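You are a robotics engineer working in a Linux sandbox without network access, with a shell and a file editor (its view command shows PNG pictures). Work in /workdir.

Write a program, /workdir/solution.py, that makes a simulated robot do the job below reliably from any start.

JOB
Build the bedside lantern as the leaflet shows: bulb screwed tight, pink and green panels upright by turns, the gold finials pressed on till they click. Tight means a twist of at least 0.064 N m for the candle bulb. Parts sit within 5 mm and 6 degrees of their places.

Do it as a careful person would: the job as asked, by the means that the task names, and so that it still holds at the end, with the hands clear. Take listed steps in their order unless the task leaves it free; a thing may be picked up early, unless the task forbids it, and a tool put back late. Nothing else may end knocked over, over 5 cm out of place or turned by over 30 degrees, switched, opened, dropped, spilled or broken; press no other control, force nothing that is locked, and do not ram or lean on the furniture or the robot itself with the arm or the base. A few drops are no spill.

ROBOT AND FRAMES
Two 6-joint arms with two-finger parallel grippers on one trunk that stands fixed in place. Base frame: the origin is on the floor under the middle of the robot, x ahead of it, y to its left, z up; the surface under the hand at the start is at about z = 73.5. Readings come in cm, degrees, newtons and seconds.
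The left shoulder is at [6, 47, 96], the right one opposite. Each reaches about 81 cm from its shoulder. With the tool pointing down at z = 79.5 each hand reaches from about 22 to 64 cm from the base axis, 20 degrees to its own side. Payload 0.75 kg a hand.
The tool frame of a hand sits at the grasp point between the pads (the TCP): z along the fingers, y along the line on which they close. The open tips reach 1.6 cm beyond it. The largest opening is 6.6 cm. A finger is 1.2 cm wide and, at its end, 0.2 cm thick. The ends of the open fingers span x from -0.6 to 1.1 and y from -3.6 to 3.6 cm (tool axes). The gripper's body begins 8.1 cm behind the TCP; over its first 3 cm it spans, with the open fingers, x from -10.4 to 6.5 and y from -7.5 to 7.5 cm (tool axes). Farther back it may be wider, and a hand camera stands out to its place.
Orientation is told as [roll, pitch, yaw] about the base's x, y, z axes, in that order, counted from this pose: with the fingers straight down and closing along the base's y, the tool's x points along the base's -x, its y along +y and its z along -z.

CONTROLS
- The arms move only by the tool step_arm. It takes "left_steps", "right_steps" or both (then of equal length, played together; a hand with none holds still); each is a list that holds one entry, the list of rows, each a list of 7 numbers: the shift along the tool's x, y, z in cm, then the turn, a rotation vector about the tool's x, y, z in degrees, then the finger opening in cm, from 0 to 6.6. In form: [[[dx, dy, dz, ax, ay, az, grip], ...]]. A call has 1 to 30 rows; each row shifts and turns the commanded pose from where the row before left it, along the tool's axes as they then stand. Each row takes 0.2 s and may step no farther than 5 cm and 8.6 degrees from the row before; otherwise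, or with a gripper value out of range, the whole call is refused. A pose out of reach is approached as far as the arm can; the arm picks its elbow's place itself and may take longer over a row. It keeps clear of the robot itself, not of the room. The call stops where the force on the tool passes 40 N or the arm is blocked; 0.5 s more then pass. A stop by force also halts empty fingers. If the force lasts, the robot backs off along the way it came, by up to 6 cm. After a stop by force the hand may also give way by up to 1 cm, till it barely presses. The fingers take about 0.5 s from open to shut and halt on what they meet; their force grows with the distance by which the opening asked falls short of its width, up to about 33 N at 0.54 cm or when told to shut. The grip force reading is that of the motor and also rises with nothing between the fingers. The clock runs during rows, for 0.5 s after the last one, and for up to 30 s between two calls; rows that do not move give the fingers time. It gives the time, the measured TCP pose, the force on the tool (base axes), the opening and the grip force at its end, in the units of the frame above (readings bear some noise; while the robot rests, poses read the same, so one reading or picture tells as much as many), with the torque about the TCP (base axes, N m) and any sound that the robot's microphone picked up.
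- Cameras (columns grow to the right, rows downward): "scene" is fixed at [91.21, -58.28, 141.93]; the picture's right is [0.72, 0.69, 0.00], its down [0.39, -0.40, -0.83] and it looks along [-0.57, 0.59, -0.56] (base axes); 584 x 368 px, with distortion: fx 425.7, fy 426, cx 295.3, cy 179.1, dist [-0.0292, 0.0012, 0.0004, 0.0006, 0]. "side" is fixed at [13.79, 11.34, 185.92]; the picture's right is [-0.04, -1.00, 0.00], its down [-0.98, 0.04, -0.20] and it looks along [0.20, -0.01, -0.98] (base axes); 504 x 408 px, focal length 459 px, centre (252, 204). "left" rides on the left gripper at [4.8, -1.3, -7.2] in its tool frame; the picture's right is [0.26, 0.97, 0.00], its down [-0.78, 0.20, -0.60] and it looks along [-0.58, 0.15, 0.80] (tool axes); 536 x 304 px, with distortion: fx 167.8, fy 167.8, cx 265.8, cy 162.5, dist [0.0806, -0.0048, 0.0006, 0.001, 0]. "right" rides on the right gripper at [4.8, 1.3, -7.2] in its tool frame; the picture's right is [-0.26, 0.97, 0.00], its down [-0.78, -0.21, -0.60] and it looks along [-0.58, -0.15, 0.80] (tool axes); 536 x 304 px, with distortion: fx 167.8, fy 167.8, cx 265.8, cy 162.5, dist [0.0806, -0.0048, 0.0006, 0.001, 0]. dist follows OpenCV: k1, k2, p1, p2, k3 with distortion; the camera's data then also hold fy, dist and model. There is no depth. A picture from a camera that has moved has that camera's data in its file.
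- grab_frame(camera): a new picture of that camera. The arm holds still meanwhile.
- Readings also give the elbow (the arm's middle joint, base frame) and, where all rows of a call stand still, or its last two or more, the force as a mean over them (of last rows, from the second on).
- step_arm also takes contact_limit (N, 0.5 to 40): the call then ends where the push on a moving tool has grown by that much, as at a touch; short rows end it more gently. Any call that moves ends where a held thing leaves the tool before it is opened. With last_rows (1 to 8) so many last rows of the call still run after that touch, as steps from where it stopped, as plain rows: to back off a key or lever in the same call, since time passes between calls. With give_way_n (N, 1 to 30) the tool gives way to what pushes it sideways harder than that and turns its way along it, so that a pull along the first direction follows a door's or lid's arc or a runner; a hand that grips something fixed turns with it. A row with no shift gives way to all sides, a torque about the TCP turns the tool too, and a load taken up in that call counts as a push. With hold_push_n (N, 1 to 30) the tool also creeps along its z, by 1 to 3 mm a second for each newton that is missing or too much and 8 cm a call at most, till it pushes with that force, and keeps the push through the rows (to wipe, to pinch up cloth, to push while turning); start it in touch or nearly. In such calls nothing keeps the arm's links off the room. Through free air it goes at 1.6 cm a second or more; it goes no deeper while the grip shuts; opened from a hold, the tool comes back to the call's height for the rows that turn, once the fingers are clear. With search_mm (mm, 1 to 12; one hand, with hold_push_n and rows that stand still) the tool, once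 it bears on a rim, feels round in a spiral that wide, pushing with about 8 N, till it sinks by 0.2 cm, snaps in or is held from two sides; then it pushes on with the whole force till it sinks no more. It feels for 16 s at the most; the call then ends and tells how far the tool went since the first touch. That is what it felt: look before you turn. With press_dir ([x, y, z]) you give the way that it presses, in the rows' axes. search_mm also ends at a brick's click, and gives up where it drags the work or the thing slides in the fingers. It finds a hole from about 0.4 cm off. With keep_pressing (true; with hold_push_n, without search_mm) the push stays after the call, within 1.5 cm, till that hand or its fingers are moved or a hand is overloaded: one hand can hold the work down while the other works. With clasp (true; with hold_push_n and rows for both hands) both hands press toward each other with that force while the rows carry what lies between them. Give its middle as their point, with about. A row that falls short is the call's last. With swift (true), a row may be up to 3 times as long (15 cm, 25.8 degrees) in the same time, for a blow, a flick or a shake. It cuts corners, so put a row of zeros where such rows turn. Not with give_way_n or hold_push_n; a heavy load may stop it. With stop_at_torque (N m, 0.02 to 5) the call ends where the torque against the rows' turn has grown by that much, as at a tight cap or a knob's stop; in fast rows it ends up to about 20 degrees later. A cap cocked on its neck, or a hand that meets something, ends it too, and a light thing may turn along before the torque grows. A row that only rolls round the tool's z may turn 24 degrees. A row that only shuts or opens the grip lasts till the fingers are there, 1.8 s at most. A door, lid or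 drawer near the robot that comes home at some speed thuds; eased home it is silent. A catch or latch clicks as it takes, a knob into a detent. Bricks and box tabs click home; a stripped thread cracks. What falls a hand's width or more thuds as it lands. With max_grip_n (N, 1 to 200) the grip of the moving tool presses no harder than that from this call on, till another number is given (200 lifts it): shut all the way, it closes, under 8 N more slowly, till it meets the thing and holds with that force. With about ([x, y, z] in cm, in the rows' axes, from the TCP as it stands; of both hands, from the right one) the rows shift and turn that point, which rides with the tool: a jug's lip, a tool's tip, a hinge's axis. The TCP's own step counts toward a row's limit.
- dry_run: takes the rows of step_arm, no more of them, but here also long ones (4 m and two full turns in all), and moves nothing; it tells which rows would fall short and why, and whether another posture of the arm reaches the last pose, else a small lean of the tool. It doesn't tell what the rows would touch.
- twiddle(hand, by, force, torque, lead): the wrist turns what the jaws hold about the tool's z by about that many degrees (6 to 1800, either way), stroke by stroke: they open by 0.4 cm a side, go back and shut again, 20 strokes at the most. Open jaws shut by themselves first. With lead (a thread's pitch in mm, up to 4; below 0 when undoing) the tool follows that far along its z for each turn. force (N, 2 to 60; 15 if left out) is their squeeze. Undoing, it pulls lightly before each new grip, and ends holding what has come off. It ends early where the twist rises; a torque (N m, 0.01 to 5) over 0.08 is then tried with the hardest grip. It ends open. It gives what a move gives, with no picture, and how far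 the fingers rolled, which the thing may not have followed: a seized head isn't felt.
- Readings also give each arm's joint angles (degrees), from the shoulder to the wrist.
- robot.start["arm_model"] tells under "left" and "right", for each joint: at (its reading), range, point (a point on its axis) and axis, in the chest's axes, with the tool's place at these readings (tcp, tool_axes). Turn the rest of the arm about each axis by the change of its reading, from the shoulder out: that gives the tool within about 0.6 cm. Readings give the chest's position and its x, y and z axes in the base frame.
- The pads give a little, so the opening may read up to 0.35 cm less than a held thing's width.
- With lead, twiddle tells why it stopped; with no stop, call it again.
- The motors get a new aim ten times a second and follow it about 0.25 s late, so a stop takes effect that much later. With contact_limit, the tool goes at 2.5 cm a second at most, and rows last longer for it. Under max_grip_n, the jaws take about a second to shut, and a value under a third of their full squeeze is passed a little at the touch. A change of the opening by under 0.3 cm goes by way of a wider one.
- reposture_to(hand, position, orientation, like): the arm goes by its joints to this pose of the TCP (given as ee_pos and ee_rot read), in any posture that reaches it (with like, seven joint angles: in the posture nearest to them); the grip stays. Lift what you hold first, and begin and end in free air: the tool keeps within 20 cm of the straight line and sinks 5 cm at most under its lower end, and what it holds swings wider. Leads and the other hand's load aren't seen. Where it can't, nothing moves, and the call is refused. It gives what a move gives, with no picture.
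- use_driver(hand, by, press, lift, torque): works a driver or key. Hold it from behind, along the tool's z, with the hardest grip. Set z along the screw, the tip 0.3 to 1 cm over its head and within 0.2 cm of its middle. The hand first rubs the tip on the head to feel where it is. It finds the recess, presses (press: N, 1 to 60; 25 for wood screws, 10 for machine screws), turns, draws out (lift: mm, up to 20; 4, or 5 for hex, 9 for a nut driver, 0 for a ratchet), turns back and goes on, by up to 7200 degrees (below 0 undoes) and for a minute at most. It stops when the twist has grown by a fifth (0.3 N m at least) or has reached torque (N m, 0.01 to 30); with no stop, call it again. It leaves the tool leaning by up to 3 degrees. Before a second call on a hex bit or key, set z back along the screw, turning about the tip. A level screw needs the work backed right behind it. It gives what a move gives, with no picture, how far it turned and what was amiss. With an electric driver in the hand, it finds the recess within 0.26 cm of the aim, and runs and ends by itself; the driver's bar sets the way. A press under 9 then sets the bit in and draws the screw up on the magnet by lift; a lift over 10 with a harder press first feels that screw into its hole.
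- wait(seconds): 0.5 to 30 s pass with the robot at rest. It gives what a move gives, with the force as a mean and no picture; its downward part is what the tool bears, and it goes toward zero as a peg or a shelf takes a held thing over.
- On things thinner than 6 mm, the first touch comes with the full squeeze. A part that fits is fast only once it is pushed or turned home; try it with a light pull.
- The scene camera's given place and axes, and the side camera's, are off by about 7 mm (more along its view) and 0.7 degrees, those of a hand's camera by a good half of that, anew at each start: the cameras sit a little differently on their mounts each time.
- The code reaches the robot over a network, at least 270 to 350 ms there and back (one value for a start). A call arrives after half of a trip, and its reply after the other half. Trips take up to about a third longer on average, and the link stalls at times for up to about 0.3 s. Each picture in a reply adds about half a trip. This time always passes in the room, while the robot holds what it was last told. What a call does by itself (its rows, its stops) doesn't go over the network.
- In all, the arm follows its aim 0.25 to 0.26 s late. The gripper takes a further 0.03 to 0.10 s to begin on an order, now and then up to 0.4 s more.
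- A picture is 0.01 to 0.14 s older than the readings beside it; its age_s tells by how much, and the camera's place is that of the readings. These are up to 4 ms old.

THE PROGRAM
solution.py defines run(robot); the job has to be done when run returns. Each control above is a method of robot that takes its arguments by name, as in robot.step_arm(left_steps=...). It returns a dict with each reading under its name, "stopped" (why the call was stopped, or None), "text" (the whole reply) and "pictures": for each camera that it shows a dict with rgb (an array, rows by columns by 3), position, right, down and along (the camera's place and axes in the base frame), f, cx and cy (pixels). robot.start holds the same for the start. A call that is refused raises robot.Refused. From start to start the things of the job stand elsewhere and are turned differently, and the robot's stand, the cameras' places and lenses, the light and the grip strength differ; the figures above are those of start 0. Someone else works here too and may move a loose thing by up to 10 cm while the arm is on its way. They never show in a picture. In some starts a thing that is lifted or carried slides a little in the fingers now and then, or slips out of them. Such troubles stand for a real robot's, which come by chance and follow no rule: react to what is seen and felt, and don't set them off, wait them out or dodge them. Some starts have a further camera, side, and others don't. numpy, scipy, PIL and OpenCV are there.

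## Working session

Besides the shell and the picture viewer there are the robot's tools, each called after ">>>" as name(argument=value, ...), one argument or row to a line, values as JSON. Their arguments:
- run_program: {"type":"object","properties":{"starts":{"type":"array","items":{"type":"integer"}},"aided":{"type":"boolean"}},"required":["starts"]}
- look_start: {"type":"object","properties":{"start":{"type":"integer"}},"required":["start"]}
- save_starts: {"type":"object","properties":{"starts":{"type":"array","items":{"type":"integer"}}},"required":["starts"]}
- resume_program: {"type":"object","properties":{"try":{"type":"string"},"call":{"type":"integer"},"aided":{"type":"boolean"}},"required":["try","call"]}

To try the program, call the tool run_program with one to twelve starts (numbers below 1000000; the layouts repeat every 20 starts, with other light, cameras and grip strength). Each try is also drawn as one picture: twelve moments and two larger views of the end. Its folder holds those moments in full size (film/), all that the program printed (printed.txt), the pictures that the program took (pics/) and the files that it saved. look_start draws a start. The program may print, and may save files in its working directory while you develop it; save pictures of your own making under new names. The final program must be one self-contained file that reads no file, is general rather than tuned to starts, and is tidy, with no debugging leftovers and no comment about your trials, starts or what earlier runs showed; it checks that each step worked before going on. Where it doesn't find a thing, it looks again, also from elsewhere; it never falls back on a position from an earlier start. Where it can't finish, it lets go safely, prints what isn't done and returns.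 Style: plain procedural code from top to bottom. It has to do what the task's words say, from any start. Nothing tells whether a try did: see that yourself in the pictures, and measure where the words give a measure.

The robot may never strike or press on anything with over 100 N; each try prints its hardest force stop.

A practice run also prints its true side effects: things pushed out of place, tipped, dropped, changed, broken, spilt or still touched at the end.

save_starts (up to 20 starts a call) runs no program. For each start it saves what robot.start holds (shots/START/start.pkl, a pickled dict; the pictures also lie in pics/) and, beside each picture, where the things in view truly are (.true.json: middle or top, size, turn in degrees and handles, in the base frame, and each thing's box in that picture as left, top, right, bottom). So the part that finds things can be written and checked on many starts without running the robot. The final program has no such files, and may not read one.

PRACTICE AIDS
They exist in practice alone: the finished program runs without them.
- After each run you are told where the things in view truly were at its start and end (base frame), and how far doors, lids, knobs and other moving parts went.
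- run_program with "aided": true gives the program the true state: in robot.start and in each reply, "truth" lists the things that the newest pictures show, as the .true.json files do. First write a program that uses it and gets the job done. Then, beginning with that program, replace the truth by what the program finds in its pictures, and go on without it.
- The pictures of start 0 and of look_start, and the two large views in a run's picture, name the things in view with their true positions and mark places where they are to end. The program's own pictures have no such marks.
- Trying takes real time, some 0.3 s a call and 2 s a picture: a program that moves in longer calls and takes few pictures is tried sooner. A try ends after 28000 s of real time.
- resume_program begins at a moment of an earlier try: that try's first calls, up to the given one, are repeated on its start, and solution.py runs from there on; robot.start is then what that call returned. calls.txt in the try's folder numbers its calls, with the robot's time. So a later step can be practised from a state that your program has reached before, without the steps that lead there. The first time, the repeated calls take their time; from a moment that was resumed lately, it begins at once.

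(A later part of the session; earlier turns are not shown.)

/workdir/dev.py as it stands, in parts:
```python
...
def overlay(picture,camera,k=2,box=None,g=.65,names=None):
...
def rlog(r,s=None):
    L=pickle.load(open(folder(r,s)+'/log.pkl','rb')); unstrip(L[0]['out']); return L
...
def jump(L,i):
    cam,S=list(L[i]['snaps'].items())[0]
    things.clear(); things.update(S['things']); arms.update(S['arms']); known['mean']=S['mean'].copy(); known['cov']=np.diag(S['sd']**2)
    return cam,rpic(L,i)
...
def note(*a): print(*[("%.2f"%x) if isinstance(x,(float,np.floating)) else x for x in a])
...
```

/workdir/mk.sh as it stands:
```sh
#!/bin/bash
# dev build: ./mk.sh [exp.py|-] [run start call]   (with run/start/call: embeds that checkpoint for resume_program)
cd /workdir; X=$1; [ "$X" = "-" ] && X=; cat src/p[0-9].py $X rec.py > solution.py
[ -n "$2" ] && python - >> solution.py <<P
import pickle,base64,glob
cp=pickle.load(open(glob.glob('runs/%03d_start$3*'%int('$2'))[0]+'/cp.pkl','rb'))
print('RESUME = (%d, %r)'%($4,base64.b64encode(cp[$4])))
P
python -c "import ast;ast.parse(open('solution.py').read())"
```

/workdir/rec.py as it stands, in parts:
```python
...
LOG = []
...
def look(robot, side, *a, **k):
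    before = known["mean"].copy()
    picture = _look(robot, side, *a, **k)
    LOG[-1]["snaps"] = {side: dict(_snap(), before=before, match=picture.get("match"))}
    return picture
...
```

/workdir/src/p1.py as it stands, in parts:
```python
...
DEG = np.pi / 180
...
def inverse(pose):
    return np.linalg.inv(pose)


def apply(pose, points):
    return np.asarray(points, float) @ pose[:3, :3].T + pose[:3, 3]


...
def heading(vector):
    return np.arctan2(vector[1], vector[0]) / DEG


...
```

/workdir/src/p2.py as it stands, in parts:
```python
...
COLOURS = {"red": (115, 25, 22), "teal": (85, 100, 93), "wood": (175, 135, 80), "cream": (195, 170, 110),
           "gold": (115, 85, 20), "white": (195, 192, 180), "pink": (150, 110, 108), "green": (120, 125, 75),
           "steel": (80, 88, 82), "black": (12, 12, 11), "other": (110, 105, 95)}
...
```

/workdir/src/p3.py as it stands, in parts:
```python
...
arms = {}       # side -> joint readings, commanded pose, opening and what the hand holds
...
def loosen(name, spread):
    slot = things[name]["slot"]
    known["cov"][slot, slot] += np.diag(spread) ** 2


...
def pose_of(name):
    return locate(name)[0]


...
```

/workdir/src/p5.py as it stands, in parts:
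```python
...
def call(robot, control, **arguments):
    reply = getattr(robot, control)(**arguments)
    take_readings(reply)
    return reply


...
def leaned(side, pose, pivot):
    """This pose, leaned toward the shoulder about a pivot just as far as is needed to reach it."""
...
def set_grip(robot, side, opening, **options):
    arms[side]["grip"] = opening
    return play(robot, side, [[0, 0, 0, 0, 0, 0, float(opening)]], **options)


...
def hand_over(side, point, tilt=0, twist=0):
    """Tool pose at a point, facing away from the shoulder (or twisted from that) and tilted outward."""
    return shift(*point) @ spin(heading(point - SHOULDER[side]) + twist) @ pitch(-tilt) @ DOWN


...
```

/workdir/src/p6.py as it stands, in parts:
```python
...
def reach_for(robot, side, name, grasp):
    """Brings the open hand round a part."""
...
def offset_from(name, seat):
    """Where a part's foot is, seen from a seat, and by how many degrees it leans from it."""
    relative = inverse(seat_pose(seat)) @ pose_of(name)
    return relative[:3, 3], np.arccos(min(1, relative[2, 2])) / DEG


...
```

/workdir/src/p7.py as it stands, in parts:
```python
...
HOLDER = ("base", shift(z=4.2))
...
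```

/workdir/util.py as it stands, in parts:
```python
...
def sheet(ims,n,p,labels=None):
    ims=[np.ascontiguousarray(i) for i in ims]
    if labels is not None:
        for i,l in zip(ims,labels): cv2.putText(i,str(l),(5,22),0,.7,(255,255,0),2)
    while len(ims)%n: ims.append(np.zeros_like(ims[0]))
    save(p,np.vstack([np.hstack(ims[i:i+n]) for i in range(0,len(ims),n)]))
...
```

>>> run_program(
  starts=[0,3,9,13],
)

```text
start 0: the program ran to its end; ended at 71 s after 31 calls; force stops 0; side effects: none; picture: runs/006_start0/film.png
truly, at the start (base frame, cm): lantern base middle [39.0, 9.4, 77.1], turned -89.0 degrees; lantern post middle [46.7, 24.5, 82.4], turned -89.0 degrees; plum blossom panel middle [46.0, 36.7, 81.2], turned -89.0 degrees; lantern post middle [43.6, 29.5, 82.4], turned -89.0 degrees; bamboo panel middle [38.0, 36.6, 81.2], turned -89.0 degrees; lantern post middle [39.9, 24.4, 82.4], turned -89.0 degrees; plum blossom panel middle [30.0, 36.4, 81.2], turned -89.0 degrees; lantern post middle [36.8, 29.3, 82.4], turned -89.0 degrees; bamboo panel middle [45.8, 45.2, 81.2], turned -89.0 degrees; lantern post middle [33.1, 24.3, 82.4], turned -89.0 degrees; plum blossom panel middle [37.8, 45.0, 81.2], turned -89.0 degrees; lantern post middle [30.0, 29.2, 82.4], turned -89.0 degrees; bamboo panel middle [29.8, 44.9, 81.2], turned -89.0 degrees; lantern crown middle [40.0, -14.7, 76.4], turned 7.0 degrees; gold finial middle [31.7, -26.3, 75.6], turned -89.0 degrees; gold finial middle [37.2, -26.2, 75.6], turned -89.0 degrees
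truly, at the end (base frame, cm): lantern base middle [39.0, 9.4, 77.1], turned -89.0 degrees; lantern post middle [46.7, 24.5, 82.4], turned -89.0 degrees; plum blossom panel middle [46.0, 36.7, 81.2], turned -89.0 degrees; lantern post middle [43.6, 29.5, 82.4], turned -89.0 degrees; bamboo panel middle [38.0, 36.6, 81.2], turned -89.0 degrees; lantern post middle [39.9, 24.4, 82.4], turned -89.0 degrees; plum blossom panel middle [30.0, 36.4, 81.2], turned -89.0 degrees; lantern post middle [36.8, 29.3, 82.4], turned -89.0 degrees; bamboo panel middle [45.8, 45.2, 81.2], turned -89.0 degrees; lantern post middle [33.1, 24.3, 82.4], turned -89.0 degrees; plum blossom panel middle [37.8, 45.0, 81.2], turned -89.0 degrees; lantern post middle [30.0, 29.2, 82.4], turned -89.0 degrees; bamboo panel middle [29.8, 44.9, 81.2], turned -89.0 degrees; lantern crown middle [40.0, -14.7, 76.4], turned 7.0 degrees; gold finial middle [31.7, -26.3, 75.6], turned -89.0 degrees; gold finial middle [37.2, -26.2, 75.6], turned -89.0 degrees
nspect(robot, side, name)
    ~~~~~~~^^^^^^^^^^^^^^^^^^^
  File "solution.py", line 989, in inspect
    raise Trouble(f"the {name} isn't where it was")
<run_path>.Trouble: the bulb isn't where it was

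start 3: the program ran to its end; ended at 76 s after 29 calls; force stops 0; side effects: none; picture: runs/006_start3/film.png
truly, at the start (base frame, cm): lantern base middle [37.5, 0.0, 77.1], turned -90.0 degrees; lantern post middle [45.5, 15.0, 82.4], turned -90.0 degrees; plum blossom panel middle [45.0, 27.2, 81.2], turned -90.0 degrees; lantern post middle [42.5, 20.0, 82.4], turned -90.0 degrees; bamboo panel middle [37.0, 27.2, 81.2], turned -90.0 degrees; lantern post middle [38.7, 15.0, 82.4], turned -90.0 degrees; plum blossom panel middle [29.0, 27.2, 81.2], turned -90.0 degrees; lantern post middle [35.7, 20.0, 82.4], turned -90.0 degrees; bamboo panel middle [45.0, 35.7, 81.2], turned -90.0 degrees; lantern post middle [31.9, 15.0, 82.4], turned -90.0 degrees; plum blossom panel middle [37.0, 35.7, 81.2], turned -90.0 degrees; lantern post middle [28.9, 20.0, 82.4], turned -90.0 degrees; bamboo panel middle [29.0, 35.7, 81.2], turned -90.0 degrees; lantern crown middle [36.5, -22.5, 76.4], turned -90.0 degrees; gold finial middle [29.5, -35.5, 75.6], turned -90.0 degrees; gold finial middle [35.0, -35.5, 75.6], turned -90.0 degrees
truly, at the end (base frame, cm): lantern base middle [37.5, 0.0, 77.1], turned -90.0 degrees; lantern post middle [45.5, 15.0, 82.4], turned -90.0 degrees; plum blossom panel middle [45.0, 27.2, 81.2], turned -90.0 degrees; lantern post middle [42.5, 20.0, 82.4], turned -90.0 degrees; bamboo panel middle [37.0, 27.2, 81.2], turned -90.0 degrees; lantern post middle [38.7, 15.0, 82.4], turned -90.0 degrees; plum blossom panel middle [29.0, 27.2, 81.2], turned -90.0 degrees; lantern post middle [35.7, 20.0, 82.4], turned -90.0 degrees; bamboo panel middle [45.0, 35.7, 81.2], turned -90.0 degrees; lantern post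 middle [31.9, 15.0, 82.4], turned -90.0 degrees; plum blossom panel middle [37.0, 35.7, 81.2], turned -90.0 degrees; lantern post middle [28.9, 20.0, 82.4], turned -90.0 degrees; bamboo panel middle [29.0, 35.7, 81.2], turned -90.0 degrees; lantern crown middle [36.5, -22.5, 76.4], turned -90.0 degrees; gold finial middle [29.5, -35.5, 75.6], turned -90.0 degrees; gold finial middle [35.0, -35.5, 75.6], turned -90.0 degrees
nspect(robot, side, name)
    ~~~~~~~^^^^^^^^^^^^^^^^^^^
  File "solution.py", line 989, in inspect
    raise Trouble(f"the {name} isn't where it was")
<run_path>.Trouble: the bulb isn't where it was

start 9: the program ran to its end; ended at 267 s after 158 calls; force stops 0; side effects: none; picture: runs/006_start9/film.png
truly, at the start (base frame, cm): lantern base middle [32.9, -3.8, 77.1], turned -92.0 degrees; lantern post middle [41.5, 10.9, 82.4], turned -92.0 degrees; plum blossom panel middle [41.5, 23.1, 81.2], turned -92.0 degrees; lantern post middle [38.7, 16.0, 82.4], turned -92.0 degrees; bamboo panel middle [33.5, 23.4, 81.2], turned -92.0 degrees; lantern post middle [34.7, 11.1, 82.4], turned -92.0 degrees; plum blossom panel middle [25.5, 23.7, 81.2], turned -92.0 degrees; lantern post middle [31.9, 16.2, 82.4], turned -92.0 degrees; bamboo panel middle [41.8, 31.6, 81.2], turned -92.0 degrees; lantern post middle [27.9, 11.4, 82.4], turned -92.0 degrees; plum blossom panel middle [33.8, 31.9, 81.2], turned -92.0 degrees; lantern post middle [25.1, 16.5, 82.4], turned -92.0 degrees; bamboo panel middle [25.8, 32.2, 81.2], turned -92.0 degrees; lantern crown middle [31.1, -26.3, 76.4], turned -92.0 degrees; gold finial middle [26.1, -39.9, 75.6], turned 113.0 degrees; gold finial middle [30.2, -40.9, 75.6], turned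 176.0 degrees
truly, at the end (base frame, cm): lantern base middle [32.9, -3.8, 77.1], turned -93.0 degrees; lantern post middle [32.5, -11.8, 84.4], turned -106.0 degrees; plum blossom panel middle [41.5, 23.1, 81.2], turned -92.0 degrees; lantern post middle [25.8, -7.7, 84.5], turned -127.0 degrees; bamboo panel middle [33.5, 23.4, 81.2], turned -92.0 degrees; lantern post middle [40.1, -0.2, 84.4], turned -87.0 degrees; plum blossom panel middle [25.5, 23.7, 81.2], turned -92.0 degrees; lantern post middle [31.9, 16.2, 82.4], turned -92.0 degrees; bamboo panel middle [41.8, 31.6, 81.2], turned -92.0 degrees; lantern post middle [39.7, -8.2, 84.4], turned -102.0 degrees; plum blossom panel middle [33.8, 31.9, 81.2], turned -92.0 degrees; lantern post middle [25.1, 16.5, 82.4], turned -92.0 degrees; bamboo panel middle [25.8, 32.2, 81.2], turned -92.0 degrees; lantern crown middle [31.1, -26.3, 76.4], turned -92.0 degrees; gold finial middle [26.1, -39.9, 75.6], turned 113.0 degrees; gold finial middle [30.2, -40.9, 75.6], turned 176.0 degrees
ile "solution.py", line 963, in next_move
    kind, sources = things[names[0]]["kind"], {name: pose_of(name) for name in names}
                           ~~~~~^^^
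IndexError: list index out of range

start 13: the program ran to its end; ended at 112 s after 53 calls; force stops 0; side effects: none; picture: runs/006_start13/film.png
truly, at the start (base frame, cm): lantern base middle [28.8, 3.0, 77.1], turned -91.0 degrees; lantern post middle [37.0, 17.9, 82.4], turned -91.0 degrees; plum blossom panel middle [36.7, 30.1, 81.2], turned -91.0 degrees; lantern post middle [34.1, 23.0, 82.4], turned -91.0 degrees; bamboo panel middle [28.7, 30.2, 81.2], turned -91.0 degrees; lantern post middle [30.2, 18.0, 82.4], turned -91.0 degrees; plum blossom panel middle [20.7, 30.4, 81.2], turned -91.0 degrees; lantern post middle [27.3, 23.1, 82.4], turned -91.0 degrees; bamboo panel middle [36.8, 38.6, 81.2], turned -91.0 degrees; lantern post middle [23.4, 18.1, 82.4], turned -91.0 degrees; plum blossom panel middle [28.8, 38.7, 81.2], turned -91.0 degrees; lantern post middle [20.5, 23.2, 82.4], turned -91.0 degrees; bamboo panel middle [20.8, 38.8, 81.2], turned -91.0 degrees; lantern crown middle [27.5, -19.4, 76.4], turned -91.0 degrees; gold finial middle [20.4, -32.4, 75.6], turned -91.0 degrees; gold finial middle [27.6, -35.3, 75.6], turned 51.0 degrees
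truly, at the end (base frame, cm): lantern base middle [28.8, 3.1, 77.1], turned -91.0 degrees; lantern post middle [37.0, 17.9, 82.4], turned -91.0 degrees; plum blossom panel middle [36.7, 30.1, 81.2], turned -91.0 degrees; lantern post middle [34.1, 23.0, 82.4], turned -91.0 degrees; bamboo panel middle [28.7, 30.2, 81.2], turned -91.0 degrees; lantern post middle [30.2, 18.0, 82.4], turned -91.0 degrees; plum blossom panel middle [20.7, 30.4, 81.2], turned -91.0 degrees; lantern post middle [27.3, 23.1, 82.4], turned -91.0 degrees; bamboo panel middle [36.8, 38.6, 81.2], turned -91.0 degrees; lantern post middle [23.4, 18.1, 82.4], turned -91.0 degrees; plum blossom panel middle [28.8, 38.7, 81.2], turned -91.0 degrees; lantern post middle [20.5, 23.2, 82.4], turned -91.0 degrees; bamboo panel middle [20.8, 38.9, 81.2], turned -91.0 degrees; lantern crown middle [27.5, -19.4, 76.4], turned -91.0 degrees; gold finial middle [20.4, -32.3, 75.6], turned -91.0 degrees; gold finial middle [27.6, -35.3, 75.6], turned 51.0 degrees
nspect(robot, side, name)
    ~~~~~~~^^^^^^^^^^^^^^^^^^^
  File "solution.py", line 989, in inspect
    raise Trouble(f"the {name} isn't where it was")
<run_path>.Trouble: the bulb isn't where it was
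```

```bash
cd /workdir; grep -v " find " runs/006_start9/notes.txt | cut -c1-230 | head -90; for s in 0 3 13; do echo; grep -v " find \|^ \|^Trace" runs/006_start$s/notes.txt | cut -c1-230; done
```

```text
[24 41s] found ['post 5', 'post 6', 'finial 5', 'finial 6']
[24 41s] CHECKPOINT
[24 41s] plan 0.01 right bulb  0.00
[27 68s] inspect bulb 19/0.84
[29 71s] inspect bulb 32/0.89
[31 74s] inspect bulb 38/0.56
[31 74s] at bulb [-0.05  0.02 -0.07]
[32 76s] opening 3.38
[34 78s] inspect bulb 37/0.56
[34 78s] held [-0.13  0.03 -0.04 -0.83 -1.48  0.24]
[37 84s] inspect bulb 39/0.63 base 79/1.00
[39 87s] inspect bulb 41/0.61 base 73/1.00
[41 90s] inspect bulb 38/0.56 base 69/1.00
[41 90s] hover [-0.1   0.11  1.97] 0.71 [-0.2   0.01 -0.15 -0.41  0.4  -0.25]
[43 92s] inspect bulb 33/0.65 base 68/1.00
[43 92s] mouth [-0.06  0.01  0.5 ] 0.66 [1.2 0.4 2.5]
[45 94s] inspect bulb 31/0.71 base 69/0.97
[45 94s] bottom [ 0.1   0.01 -0.13] 0.57 [-0.3  0.1 13.6]
[47 96s] inspect bulb 32/0.84 base 78/0.99
[49 99s] inspect bulb 13/1.00 base 82/1.00
[49 99s] placed bulb [ 0.07 -0.01 -0.13] 0.71
[49 99s] CHECKPOINT
[51 102s] inspect bulb 12/1.00
[53 105s] inspect bulb 32/0.65
[55 107s] inspect bulb 23/0.56
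[55 107s] at bulb [ 0.06  0.03 -0.06]
[56 121s] twiddle ['fingers rolled: 0.0', 'strokes: 2', 'stopped: the twist at the wrist rose to the torque asked for']
[59 124s] inspect bulb 33/0.67 base 74/0.99
[61 127s] inspect bulb 13/1.00 base 98/1.00
[61 127s] bulb [ 0.04 -0.02 -0.12] 1.22
[61 127s] CHECKPOINT
[61 127s] plan 0.24 right post 2  20.00
[63 130s] inspect post 2 26/0.92
[65 133s] inspect post 2 53/0.84
[67 135s] inspect post 2 58/0.72
[67 135s] at post 2 [-0.08  0.06 -0.15]
[68 137s] opening 1.35
[70 139s] inspect post 2 60/0.78
[70 139s] held [-0.04 -0.02 -0.04 -0.17  0.42  0.31]
[73 145s] inspect post 2 65/0.61 base 29/1.00
[75 148s] inspect post 2 61/0.68 base 46/1.00
[77 151s] inspect post 2 58/0.70 base 47/1.00
[77 151s] hover [ 0.12 -0.19  2.71] 0.32 [-0.06  0.01  0.04 -0.15  0.76  0.17]
[79 153s] inspect post 2 56/0.61 base 44/1.00
[79 153s] mouth [-0.03 -0.02  1.08] 0.06 [1.2 2.2 3.5]
[81 155s] inspect post 2 55/0.73 base 43/1.00
[81 155s] bottom [-0.04  0.02 -0.11] 0.99 [1.  0.5 9.9]
[83 157s] inspect post 2 56/0.81 base 43/0.98
[85 160s] inspect post 2 32/0.95 base 39/1.00
[85 160s] placed post 2 [-0.06 -0.06 -0.13] 1.11
[85 160s] CHECKPOINT
[85 160s] plan 0.47 left post 1  30.00
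[88 169s] inspect post 1 26/0.97
[90 171s] inspect post 1 66/0.90
[92 174s] inspect post 1 71/0.84
[92 174s] at post 1 [ 0.23 -0.19  0.27]
[93 176s] opening 1.37
[95 178s] inspect post 1 70/0.69
[95 178s] held [ 0.05 -0.01 -0.05  0.05  0.06 -0.07]
[98 184s] inspect post 1 62/0.66 base 0/0.00
[100 187s] inspect post 1 64/0.71 base 20/1.00
[102 190s] inspect post 1 61/0.60 base 21/1.00
[102 190s] hover [0.02 0.09 2.65] 0.35 [-0.04 -0.   -0.02  0.02  0.89 -0.29]
[104 192s] inspect post 1 57/0.60 base 25/1.00
[104 192s] mouth [-0.04 -0.01  1.02] 0.23 [ 0.8 -2.2  2. ]
[106 194s] inspect post 1 58/0.60 base 26/1.00
[106 194s] bottom [ 0.01  0.06 -0.05] 0.71 [-0.3  2.5  7.3]
[108 196s] inspect post 1 58/0.79 base 24/1.00
[110 199s] inspect post 1 27/0.93 base 0/0.00
[110 199s] placed post 1 [-0.04  0.07 -0.07] 0.45
[110 199s] CHECKPOINT
[110 199s] plan 0.21 left post 3  10.00
[112 203s] inspect post 3 22/0.87
[114 205s] inspect post 3 47/0.95
[116 208s] inspect post 3 56/0.90
[116 208s] at post 3 [-0.06 -0.09  0.13]
[117 209s] opening 1.34
[119 211s] inspect post 3 57/0.84
[119 211s] held [-0.02 -0.01 -0.02  0.23  0.91 -0.3 ]
[122 217s] inspect post 3 56/0.46 base 30/1.00
[124 220s] inspect post 3 51/0.71 base 52/0.86
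[126 223s] inspect post 3 51/0.69 base 54/0.84
[126 223s] hover [ 0.02 -0.04  3.1 ] 0.22 [-0.02 -0.01 -0.02  0.47  1.42 -0.33]
[128 225s] inspect post 3 48/0.73 base 49/0.82
[128 225s] mouth [-0.03 -0.11  1.27] 0.12 [ 2.  -2.8  3.1]
[130 228s] inspect post 3 46/0.74 base 48/0.81
[130 228s] bottom [ 0.01 -0.25 -0.04] 0.33 [-0.2  1.1  6.5]
[132 230s] inspect post 3 50/0.85 base 49/0.81
[134 233s] inspect post 3 18/0.91 base 46/0.89
[134 233s] placed post 3 [ 0.02 -0.21 -0.03] 1.08

[25 43s] found ['post 5', 'post 6', 'ring']
[25 43s] CHECKPOINT
[25 43s] plan 0.43 left bulb  15.00
[27 64s] inspect bulb 20/1.00
[29 68s] inspect bulb 39/0.49
[31 70s] inspect bulb 41/0.24
[31 70s] Traceback (most recent call last):
<run_path>.Trouble: the bulb isn't where it was

[31 70s] cpu 19.88

[24 42s] found ['post 6', 'pink 3']
[24 42s] CHECKPOINT
[24 42s] plan 0.05 right bulb  15.00
[27 72s] inspect bulb 16/0.82
[29 76s] inspect bulb 41/0.32
[29 76s] Traceback (most recent call last):
<run_path>.Trouble: the bulb isn't where it was

[29 76s] cpu 22.85

[25 43s] found ['post 6', 'pink 2', 'pink 3']
[25 43s] CHECKPOINT
[25 43s] plan 0.02 right bulb  0.00
[28 69s] inspect bulb 16/0.76
[30 72s] inspect bulb 32/0.81
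[32 75s] inspect bulb 36/0.69
[32 75s] at bulb [-0.07 -0.16 -0.12]
[33 77s] opening 3.34
[35 79s] inspect bulb 39/0.61
[35 79s] held [-0.14  0.   -0.12 -0.96  0.76  0.37]
[38 86s] inspect bulb 42/0.69 base 81/0.99
[40 89s] inspect bulb 44/0.70 base 79/0.98
[42 91s] inspect bulb 42/0.59 base 71/0.99
[42 91s] hover [0.05 0.14 2.02] 0.18 [-0.18 -0.02 -0.08 -1.2   1.08  0.31]
[44 94s] inspect bulb 34/0.69 base 71/1.00
[44 94s] mouth [0.09 0.03 0.52] 0.29 [1.4 1.8 2.4]
[46 96s] inspect bulb 32/0.72 base 70/1.00
[46 96s] bottom [ 0.13  0.03 -0.13] 0.66 [-0.2  0.2  9.8]
[48 98s] inspect bulb 33/0.81 base 77/1.00
[50 101s] inspect bulb 12/1.00 base 82/1.00
[50 101s] placed bulb [ 0.1   0.01 -0.12] 0.75
[50 101s] CHECKPOINT
[53 111s] inspect bulb 14/0.23
[53 111s] Traceback (most recent call last):
<run_path>.Trouble: the bulb isn't where it was

[53 111s] cpu 20.10
```

```bash
cd /workdir && cat > ov.py <<'E'
from dev import *
# usage: ov.py run start:i,i,i start:i ...   (overlay crops)
r=int(sys.argv[1]); ims=[];lab=[]; box=(130,0,406,200); k=2; n=3
for a in sys.argv[2:]:
    if a=='full': box=None; k=1; continue
    if a=='full2': box=None; k=2; n=2; continue
    if a[0]=='r': r=int(a[1:]); continue
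    s,I=a.split(':'); L=rlog(r,int(s))
    for i in map(int,I.split(',')):
        cam,p=jump(L,i); ims.append(overlay(p,cam+' camera',k,box)); lab.append(f'{s}:{i}')
sheet(ims,n,'v/a.png',lab)
E
python ov.py 6 0:29,31 3:29 13:53 9:31,45,55,59 13:34; python - <<'E'
from dev import *
L=rlog(6,9); print(L[56]['out']['text']); print(L[54]['out']['text'])
E
```

```text
time: 120.7
left_ee_pos: [28.78, 44.33, 112.63]
left_ee_rot: [0.7, 0.0, -6.6]
left_contact_force: [1.4, 0.1, -0.4]
left_mean force: [0.76, -0.19, 0.26]
left_moment: [-0.02, 0.0, 0.01]
left_opening: 6.62
left_grasp_force: 0.1
left_joint angles: [7.3, -23.1, 0.0, 100.3, -0.7, 102.9, 0.6]
left_elbow: [-0.36, 47.87, 125.86]
right_ee_pos: [32.9, -3.98, 79.92]
right_ee_rot: [1.1, 0.3, 53.8]
right_contact_force: [0.4, -0.2, 0.3]
right_mean force: [0.44, 0.5, 0.75]
right_moment: [-0.16, -0.01, 0.03]
right_opening: 3.89
right_grasp_force: 0.0
right_joint angles: [57.5, 42.1, 0.0, 76.6, 1.3, 61.7, 3.1]
right_elbow: [19.28, -26.35, 114.25]
chest position: [-0.0, 0.01, 95.99]
chest axes: [[1.0, 0.0, 0.0], [0.0, 1.0, 0.0], [0.0, 0.0, 1.0]]
fingers rolled: 0.0
strokes: 2
stopped: the twist at the wrist rose to the torque asked for
time: 107.0
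left_ee_pos: [28.79, 44.31, 112.61]
left_ee_rot: [0.7, 0.1, -6.6]
left_contact_force: [0.8, -0.1, -0.9]
left_moment: [-0.03, -0.04, 0.04]
left_opening: 6.62
left_grasp_force: 0.1
left_joint angles: [7.3, -23.0, 0.0, 100.3, -0.7, 102.9, 0.6]
left_elbow: [-0.36, 47.87, 125.86]
right_ee_pos: [32.94, -3.88, 80.07]
right_ee_rot: [1.2, -0.2, 57.1]
right_contact_force: [-0.4, -0.6, 1.6]
right_moment: [-0.13, 0.12, 0.02]
right_opening: 5.17
right_grasp_force: 0.1
right_joint angles: [57.5, 41.8, 0.0, 76.8, 1.4, 61.3, -0.3]
right_elbow: [19.19, -26.58, 114.53]
right joints allow a turn about the tool's z of: [170.0, -170.0]
chest position: [-0.0, 0.01, 95.99]
chest axes: [[1.0, 0.0, 0.0], [0.0, 1.0, 0.0], [0.0, 0.0, 1.0]]Traceback (most recent call last):
  File "/workdir/ov.py", line 10, in <module>
    cam,p=jump(L,i); ims.append(overlay(p,cam+' camera',k,box)); lab.append(f'{s}:{i}')
          ~~~~^^^^^
  File "/workdir/dev.py", line 54, in jump
    cam,S=list(L[i]['snaps'].items())[0]
               ~~~~^^^^^^^^^
KeyError: 'snaps'
```

View /workdir/v/a.png

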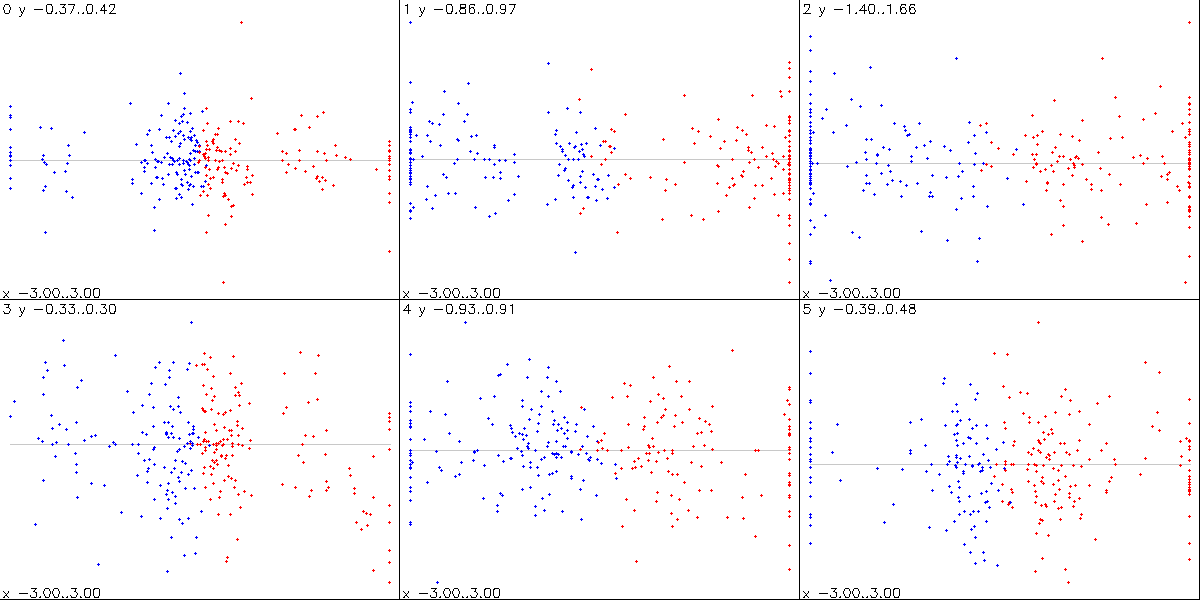

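```bash
cd /workdir && python ov.py 6 0:29,31 3:29 13:53 9:31,45,55,59 13:35
```

```text
(no output)
```

View /workdir/v/a.png

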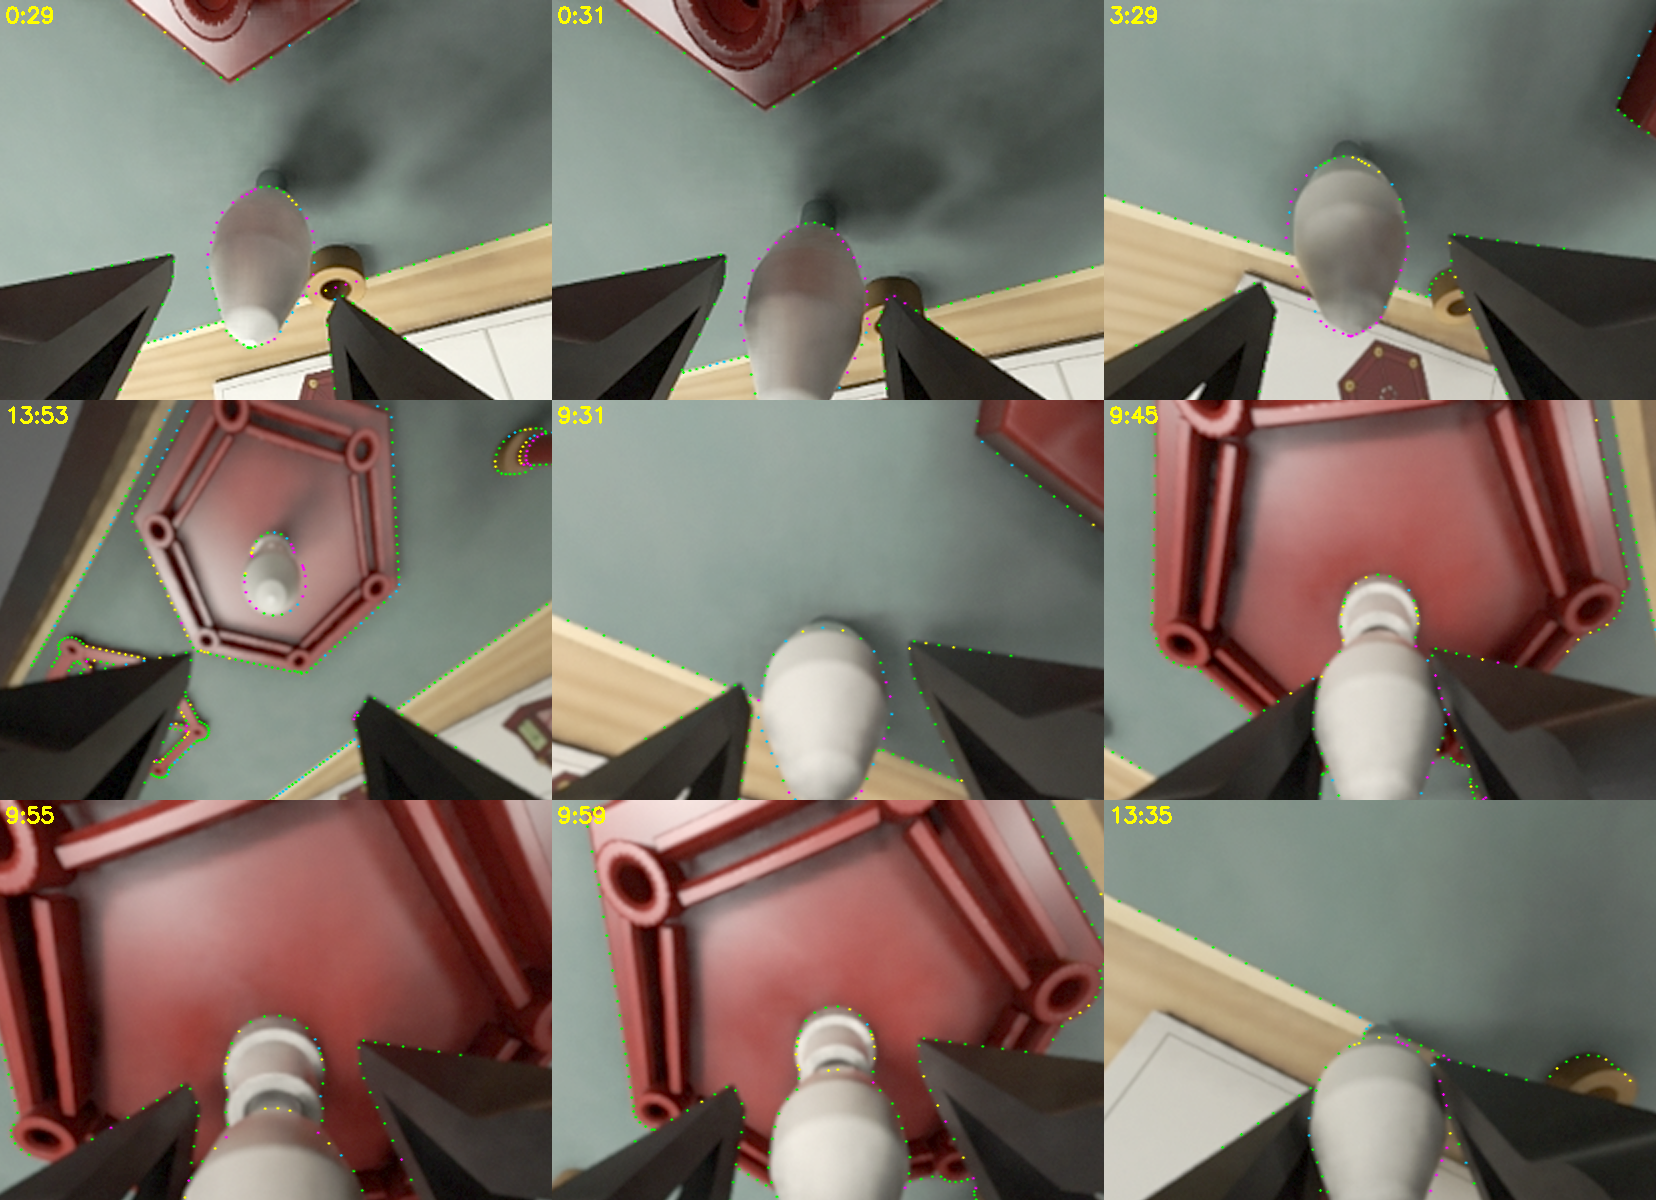

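```bash
cd /workdir && sed -i 's/"white": (195, 192, 180)/"white": (140, 135, 127)/' src/p2.py && cat > e2.py <<'E'


def experiment(robot):
    side = "right"
    axis = apply(pose_of("base"), [0, 0, offset_from("bulb", HOLDER)[0][2] + 5.5])
    grasp = inverse(pose_of("bulb")) @ leaned(side, hand_over(side, axis), axis)
    reach_for(robot, side, "bulb", grasp)
    def state(tag):
        loosen("bulb", [0.02, 0.02, 0.3, 0.5, 0.5, 0]); loosen("base", [0.1, 0.1, 0, 0, 0, 2])
        look(robot, side, False)
        o = LOG[-2]["out"]
        note(tag, *offset_from("bulb", HOLDER), "yaw", heading(pose_of("base")[:3, 0]), "z", pose_of(side)[2, 3], "q6", arms[side]["angles"][5] / DEG, o["right_moment"], o["right_contact_force"], o["right_opening"])
    set_grip(robot, side, 0, max_grip_n=8); state("shut")
    for k in range(4):
        call(robot, "step_arm", right_steps=[[[0, 0, 0.007, 0, 0, 10, 0]] * 3], stop_at_torque=0.25); state("roll")
    set_grip(robot, side, 5); state("open")
    call(robot, "step_arm", right_steps=[[[0, 0, 0, 0, 0, -20, 5]] * 6]); state("back")
    for kw in (dict(by=360, force=8, lead=2.5), dict(by=360, force=15, lead=2.5, torque=0.1), dict(by=720, force=8, lead=2.5, torque=0.12), dict(by=720, force=8, lead=2.5, torque=0.12)):
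        call(robot, "twiddle", hand=side, **kw); state(str(kw))
E
./mk.sh e2.py 6 9 49
```

```text
(no output)
```

>>> resume_program(
  try="006_start9",
  call=49,
)

```text
start 9: the program ran to its end; ended at 239 s after 28 calls; force stops 0; side effects: none; picture: runs/007_start9/film.png
truly, at the start (base frame, cm): lantern base middle [32.9, -3.8, 77.1], turned -92.0 degrees; lantern post middle [41.5, 10.9, 82.4], turned -92.0 degrees; plum blossom panel middle [41.5, 23.1, 81.2], turned -92.0 degrees; lantern post middle [38.7, 16.0, 82.4], turned -92.0 degrees; bamboo panel middle [33.5, 23.4, 81.2], turned -92.0 degrees; lantern post middle [34.7, 11.1, 82.4], turned -92.0 degrees; plum blossom panel middle [25.5, 23.7, 81.2], turned -92.0 degrees; lantern post middle [31.9, 16.2, 82.4], turned -92.0 degrees; bamboo panel middle [41.8, 31.6, 81.2], turned -92.0 degrees; lantern post middle [27.9, 11.4, 82.4], turned -92.0 degrees; plum blossom panel middle [33.8, 31.9, 81.2], turned -92.0 degrees; lantern post middle [25.1, 16.5, 82.4], turned -92.0 degrees; bamboo panel middle [25.8, 32.2, 81.2], turned -92.0 degrees; lantern crown middle [31.1, -26.3, 76.4], turned -92.0 degrees; gold finial middle [26.1, -39.9, 75.6], turned 113.0 degrees; gold finial middle [30.2, -40.9, 75.6], turned 176.0 degrees
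truly, at the end (base frame, cm): lantern base middle [32.6, -3.6, 77.1], turned -105.0 degrees; lantern post middle [41.5, 10.9, 82.4], turned -92.0 degrees; plum blossom panel middle [41.5, 23.1, 81.2], turned -92.0 degrees; lantern post middle [38.7, 16.0, 82.4], turned -92.0 degrees; bamboo panel middle [33.5, 23.4, 81.2], turned -92.0 degrees; lantern post middle [34.7, 11.1, 82.4], turned -92.0 degrees; plum blossom panel middle [25.5, 23.7, 81.2], turned -92.0 degrees; lantern post middle [31.9, 16.2, 82.4], turned -92.0 degrees; bamboo panel middle [41.8, 31.6, 81.2], turned -92.0 degrees; lantern post middle [27.9, 11.4, 82.4], turned -92.0 degrees; plum blossom panel middle [33.8, 31.9, 81.2], turned -92.0 degrees; lantern post middle [25.1, 16.5, 82.4], turned -92.0 degrees; bamboo panel middle [25.9, 32.2, 81.2], turned -92.0 degrees; lantern crown middle [31.1, -26.3, 76.4], turned -92.0 degrees; gold finial middle [26.2, -39.9, 75.6], turned 113.0 degrees; gold finial middle [30.2, -40.9, 75.6], turned 176.0 degrees
```

```bash
cd /workdir; ls runs | tail -2; cat runs/007*/notes.txt | cut -c1-250
```

```text
006_start9
007_start9
[51 99s] inspect bulb 12/1.00
[53 102s] inspect bulb 31/0.79
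[55 105s] inspect bulb 22/0.67
[55 105s] at bulb [ 0.07  0.01 -0.09]
[57 108s] shut [ 0.06  0.01 -0.18] 0.68 yaw 27.71 z 79.67 q6 -0.46 [0.15, -0.1, -0.04] [-1.7, -3.7, 2.1] 2.49
[59 111s] roll [ 0.04  0.01 -0.18] 0.64 yaw 27.44 z 79.63 q6 29.50 [0.16, -0.09, 0.0] [-2.9, -3.1, 2.6] 2.51
[61 113s] roll [ 0.03  0.03 -0.17] 0.53 yaw 27.31 z 79.51 q6 59.05 [-0.01, -0.01, 0.02] [-1.5, -0.7, 3.2] 2.57
[63 116s] roll [ 0.02  0.04 -0.12] 0.47 yaw 27.27 z 79.45 q6 88.30 [0.13, 0.03, 0.12] [-1.2, -3.1, 3.2] 2.46
[65 118s] roll [ 0.02  0.05 -0.11] 0.75 yaw 26.89 z 79.47 q6 119.29 [0.18, -0.08, 0.01] [-1.6, -2.7, 1.1] 2.49
[67 120s] open [ 0.02  0.06 -0.14] 1.22 yaw 26.97 z 79.46 q6 119.37 [0.2, -0.03, -0.06] [-2.5, -3.2, 1.2] 5.01
[69 123s] back [ 0.03  0.06 -0.22] 0.69 yaw 26.81 z 79.40 q6 -0.34 [0.16, -0.08, -0.07] [-0.7, 0.2, 4.3] 5.01
[70 174s] twiddle ['fingers rolled: 169.0', 'strokes: 6', 'stopped: it turns too hard, or the strokes slip, at about 0.48 N m']
[71 174s] {'by': 360, 'force': 8, 'lead': 2.5} [ 0.03  0.08 -0.17] 0.86 yaw 26.86 z 79.39 q6 65.63 [-0.2, 0.02, 0.05] [2.4, 4.6, -0.2] 3.87
[72 188s] twiddle ['fingers rolled: 26.0', 'strokes: 2', 'stopped: the twist at the wrist rose to the torque asked for']
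[73 188s] {'by': 360, 'force': 15, 'lead': 2.5, 'torque': 0.1} [ 0.03  0.08 -0.05] 1.24 yaw 25.42 z 79.43 q6 92.76 [-0.18, 0.0, 0.03] [1.9, 4.7, 2.0] 4.00
[74 202s] twiddle ['fingers rolled: 7.0', 'strokes: 2', 'stopped: the twist at the wrist rose to the torque asked for']
[75 202s] {'by': 720, 'force': 8, 'lead': 2.5, 'torque': 0.12} [ 0.03  0.08 -0.1 ] 1.58 yaw 20.88 z 79.42 q6 101.78 [-0.15, 0.18, -0.04] [2.3, 2.6, 0.8] 3.80
[76 238s] twiddle ['fingers rolled: 111.0', 'strokes: 3', 'stopped: the twist at the wrist rose to the torque asked for']
[77 238s] {'by': 720, 'force': 8, 'lead': 2.5, 'torque': 0.12} [ 0.01  0.08 -0.07] 1.12 yaw 15.42 z 79.70 q6 53.17 [0.1, -0.17, 0.0] [-2.6, -3.8, 0.0] 5.96
[77 238s] cpu 3.26
```

```bash
cd /workdir && sed -i 's/axis = apply(pose_of("base"), \[0, 0, offset_from("bulb", HOLDER)\[0\]\[2\] + 5.5\])/axis = apply(seat_pose(HOLDER), [0, 0, offset_from("bulb", HOLDER)[0][2] + 5.5])/' src/p7.py e2.py && python - <<'E'
s=open('/workdir/e2.py').read()
a=s.index('    set_grip(robot, side, 0')
s=s[:a]+'''    for kw in (dict(by=360, force=10, lead=2.5, torque=0.078), dict(by=1080, force=10, lead=2.5, torque=0.078), dict(by=360, force=10, lead=2.5, torque=0.078), dict(by=90, force=10, lead=2.5, torque=0.1)):
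        call(robot, "twiddle", hand=side, **kw); state(str(kw))
    call(robot, "step_arm", right_steps=[[[0, 0, -1, 0, 0, 0, 5.5]] * 4]); state("up")
'''
open('/workdir/e2.py','w').write(s)
E
./mk.sh e2.py 6 9 49
```

```text
(no output)
```

>>> resume_program(
  try="006_start9",
  call=49,
)

```text
start 9: the program ran to its end; ended at 281 s after 16 calls; force stops 0; side effects: none; picture: runs/008_start9/film.png
truly, at the start (base frame, cm): lantern base middle [32.9, -3.8, 77.1], turned -92.0 degrees; lantern post middle [41.5, 10.9, 82.4], turned -92.0 degrees; plum blossom panel middle [41.5, 23.1, 81.2], turned -92.0 degrees; lantern post middle [38.7, 16.0, 82.4], turned -92.0 degrees; bamboo panel middle [33.5, 23.4, 81.2], turned -92.0 degrees; lantern post middle [34.7, 11.1, 82.4], turned -92.0 degrees; plum blossom panel middle [25.5, 23.7, 81.2], turned -92.0 degrees; lantern post middle [31.9, 16.2, 82.4], turned -92.0 degrees; bamboo panel middle [41.8, 31.6, 81.2], turned -92.0 degrees; lantern post middle [27.9, 11.4, 82.4], turned -92.0 degrees; plum blossom panel middle [33.8, 31.9, 81.2], turned -92.0 degrees; lantern post middle [25.1, 16.5, 82.4], turned -92.0 degrees; bamboo panel middle [25.8, 32.2, 81.2], turned -92.0 degrees; lantern crown middle [31.1, -26.3, 76.4], turned -92.0 degrees; gold finial middle [26.1, -39.9, 75.6], turned 113.0 degrees; gold finial middle [30.2, -40.9, 75.6], turned 176.0 degrees
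truly, at the end (base frame, cm): lantern base middle [32.4, -4.0, 77.1], turned -126.0 degrees; lantern post middle [41.5, 10.9, 82.4], turned -92.0 degrees; plum blossom panel middle [41.5, 23.1, 81.2], turned -92.0 degrees; lantern post middle [38.7, 16.0, 82.4], turned -92.0 degrees; bamboo panel middle [33.5, 23.4, 81.2], turned -92.0 degrees; lantern post middle [34.7, 11.1, 82.4], turned -92.0 degrees; plum blossom panel middle [25.5, 23.7, 81.2], turned -92.0 degrees; lantern post middle [31.9, 16.2, 82.4], turned -92.0 degrees; bamboo panel middle [41.8, 31.6, 81.2], turned -92.0 degrees; lantern post middle [27.9, 11.4, 82.4], turned -92.0 degrees; plum blossom panel middle [33.8, 31.9, 81.2], turned -92.0 degrees; lantern post middle [25.1, 16.5, 82.4], turned -92.0 degrees; bamboo panel middle [25.8, 32.2, 81.2], turned -92.0 degrees; lantern crown middle [31.1, -26.3, 76.4], turned -92.0 degrees; gold finial middle [26.1, -39.9, 75.6], turned 113.0 degrees; gold finial middle [30.2, -40.9, 75.6], turned 176.0 degrees
```

```bash
cd /workdir; cat runs/008*/notes.txt | cut -c1-250
```

```text
[51 99s] inspect bulb 13/1.00
[53 102s] inspect bulb 29/0.81
[55 104s] inspect bulb 32/0.88
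[55 104s] at bulb [-0.03  0.16 -0.19]
[56 166s] twiddle ['fingers rolled: 360.0', 'strokes: 7']
[57 166s] {'by': 360, 'force': 10, 'lead': 2.5, 'torque': 0.078} [ 0.08 -0.02 -0.42] 0.48 yaw 27.68 z 83.35 q6 -1.88 [-0.03, -0.09, 0.05] [-0.1, 0.4, -1.3] 6.58
[58 182s] twiddle ['fingers rolled: 14.0', 'strokes: 2', 'stopped: the twist at the wrist rose to the torque asked for']
[59 182s] {'by': 1080, 'force': 10, 'lead': 2.5, 'torque': 0.078} [ 0.08 -0.01 -0.44] 0.39 yaw 26.50 z 83.35 q6 12.04 [-0.21, 0.03, 0.05] [3.5, 5.3, 0.7] 5.07
[60 255s] twiddle ['fingers rolled: 323.0', 'strokes: 5']
[61 255s] {'by': 360, 'force': 10, 'lead': 2.5, 'torque': 0.078} [ 0.07 -0.01 -0.44] 0.43 yaw 26.51 z 80.77 q6 175.40 [0.17, -0.08, -0.02] [-3.2, -3.7, 0.9] 6.60
[62 278s] twiddle ['fingers rolled: 31.0', 'strokes: 2', 'stopped: the twist at the wrist rose to the torque asked for']
[63 278s] {'by': 90, 'force': 10, 'lead': 2.5, 'torque': 0.1} [ 0.05 -0.03 -0.66] 0.29 yaw 27.75 z 80.75 q6 86.57 [-0.11, 0.18, -0.03] [1.6, 2.0, 0.7] 4.17
[65 281s] up [ 0.03 -0.04 -0.69] 0.37 yaw 26.61 z 83.58 q6 86.38 [0.19, -0.1, -0.03] [0.2, 1.0, -5.3] 5.45
[65 281s] cpu 2.00
```

```bash
cd /workdir && python ov.py 8 9:55,57,59,61,63,65; python - <<'E'
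from dev import *
L=rlog(8,9)
for i in (56,58,60,62): print({k:v for k,v in L[i]['out'].items() if k.startswith('right') or k[0] in 'fs'})
E
```

```text
{'stopped': None, 'right_ee_pos': [32.69, -4.15, 83.48], 'right_ee_rot': [1.4, 0.2, 58.9], 'right_contact_force': [-0.1, 0.4, -1.3], 'right_mean force': [0.45, 0.79, -0.87], 'right_moment': [-0.03, -0.09, 0.05], 'right_opening': 6.58, 'right_grasp_force': 0.1, 'right_joint angles': [57.6, 38.2, 0.0, 76.3, 1.5, 65.8, -2.0], 'right_elbow': [18.58, -27.41, 115.77], 'fingers rolled': 360.0, 'strokes': 7}
{'stopped': 'the twist at the wrist rose to the torque asked for', 'right_ee_pos': [32.75, -4.13, 83.49], 'right_ee_rot': [1.1, 0.2, 45.1], 'right_contact_force': [3.5, 5.3, 0.7], 'right_mean force': [3.26, 5.22, 0.42], 'right_moment': [-0.21, 0.03, 0.05], 'right_opening': 5.07, 'right_grasp_force': 0.0, 'right_joint angles': [57.6, 38.2, 0.0, 76.3, 1.2, 65.5, 11.9], 'right_elbow': [18.42, -27.25, 116.2], 'fingers rolled': 14.0, 'strokes': 2}
{'stopped': None, 'right_ee_pos': [32.65, -4.14, 80.95], 'right_ee_rot': [-2.1, -0.3, -119.1], 'right_contact_force': [-3.2, -3.7, 0.9], 'right_mean force': [-2.31, -3.36, 1.55], 'right_moment': [0.17, -0.08, -0.02], 'right_opening': 6.6, 'right_grasp_force': 0.1, 'right_joint angles': [57.3, 40.6, 0.0, 77.1, 2.3, 62.6, 175.3], 'right_elbow': [19.02, -26.73, 114.77], 'fingers rolled': 323.0, 'strokes': 5}
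{'stopped': 'the twist at the wrist rose to the torque asked for', 'right_ee_pos': [32.64, -4.24, 80.96], 'right_ee_rot': [-1.0, 2.1, -30.4], 'right_contact_force': [1.6, 2.0, 0.7], 'right_mean force': [1.65, 2.69, 0.58], 'right_moment': [-0.11, 0.18, -0.03], 'right_opening': 4.17, 'right_grasp_force': 0.1, 'right_joint angles': [57.2, 40.9, 0.0, 76.7, 2.3, 63.5, 86.6], 'right_elbow': [18.95, -26.62, 114.78], 'fingers rolled': 31.0, 'strokes': 2}
```

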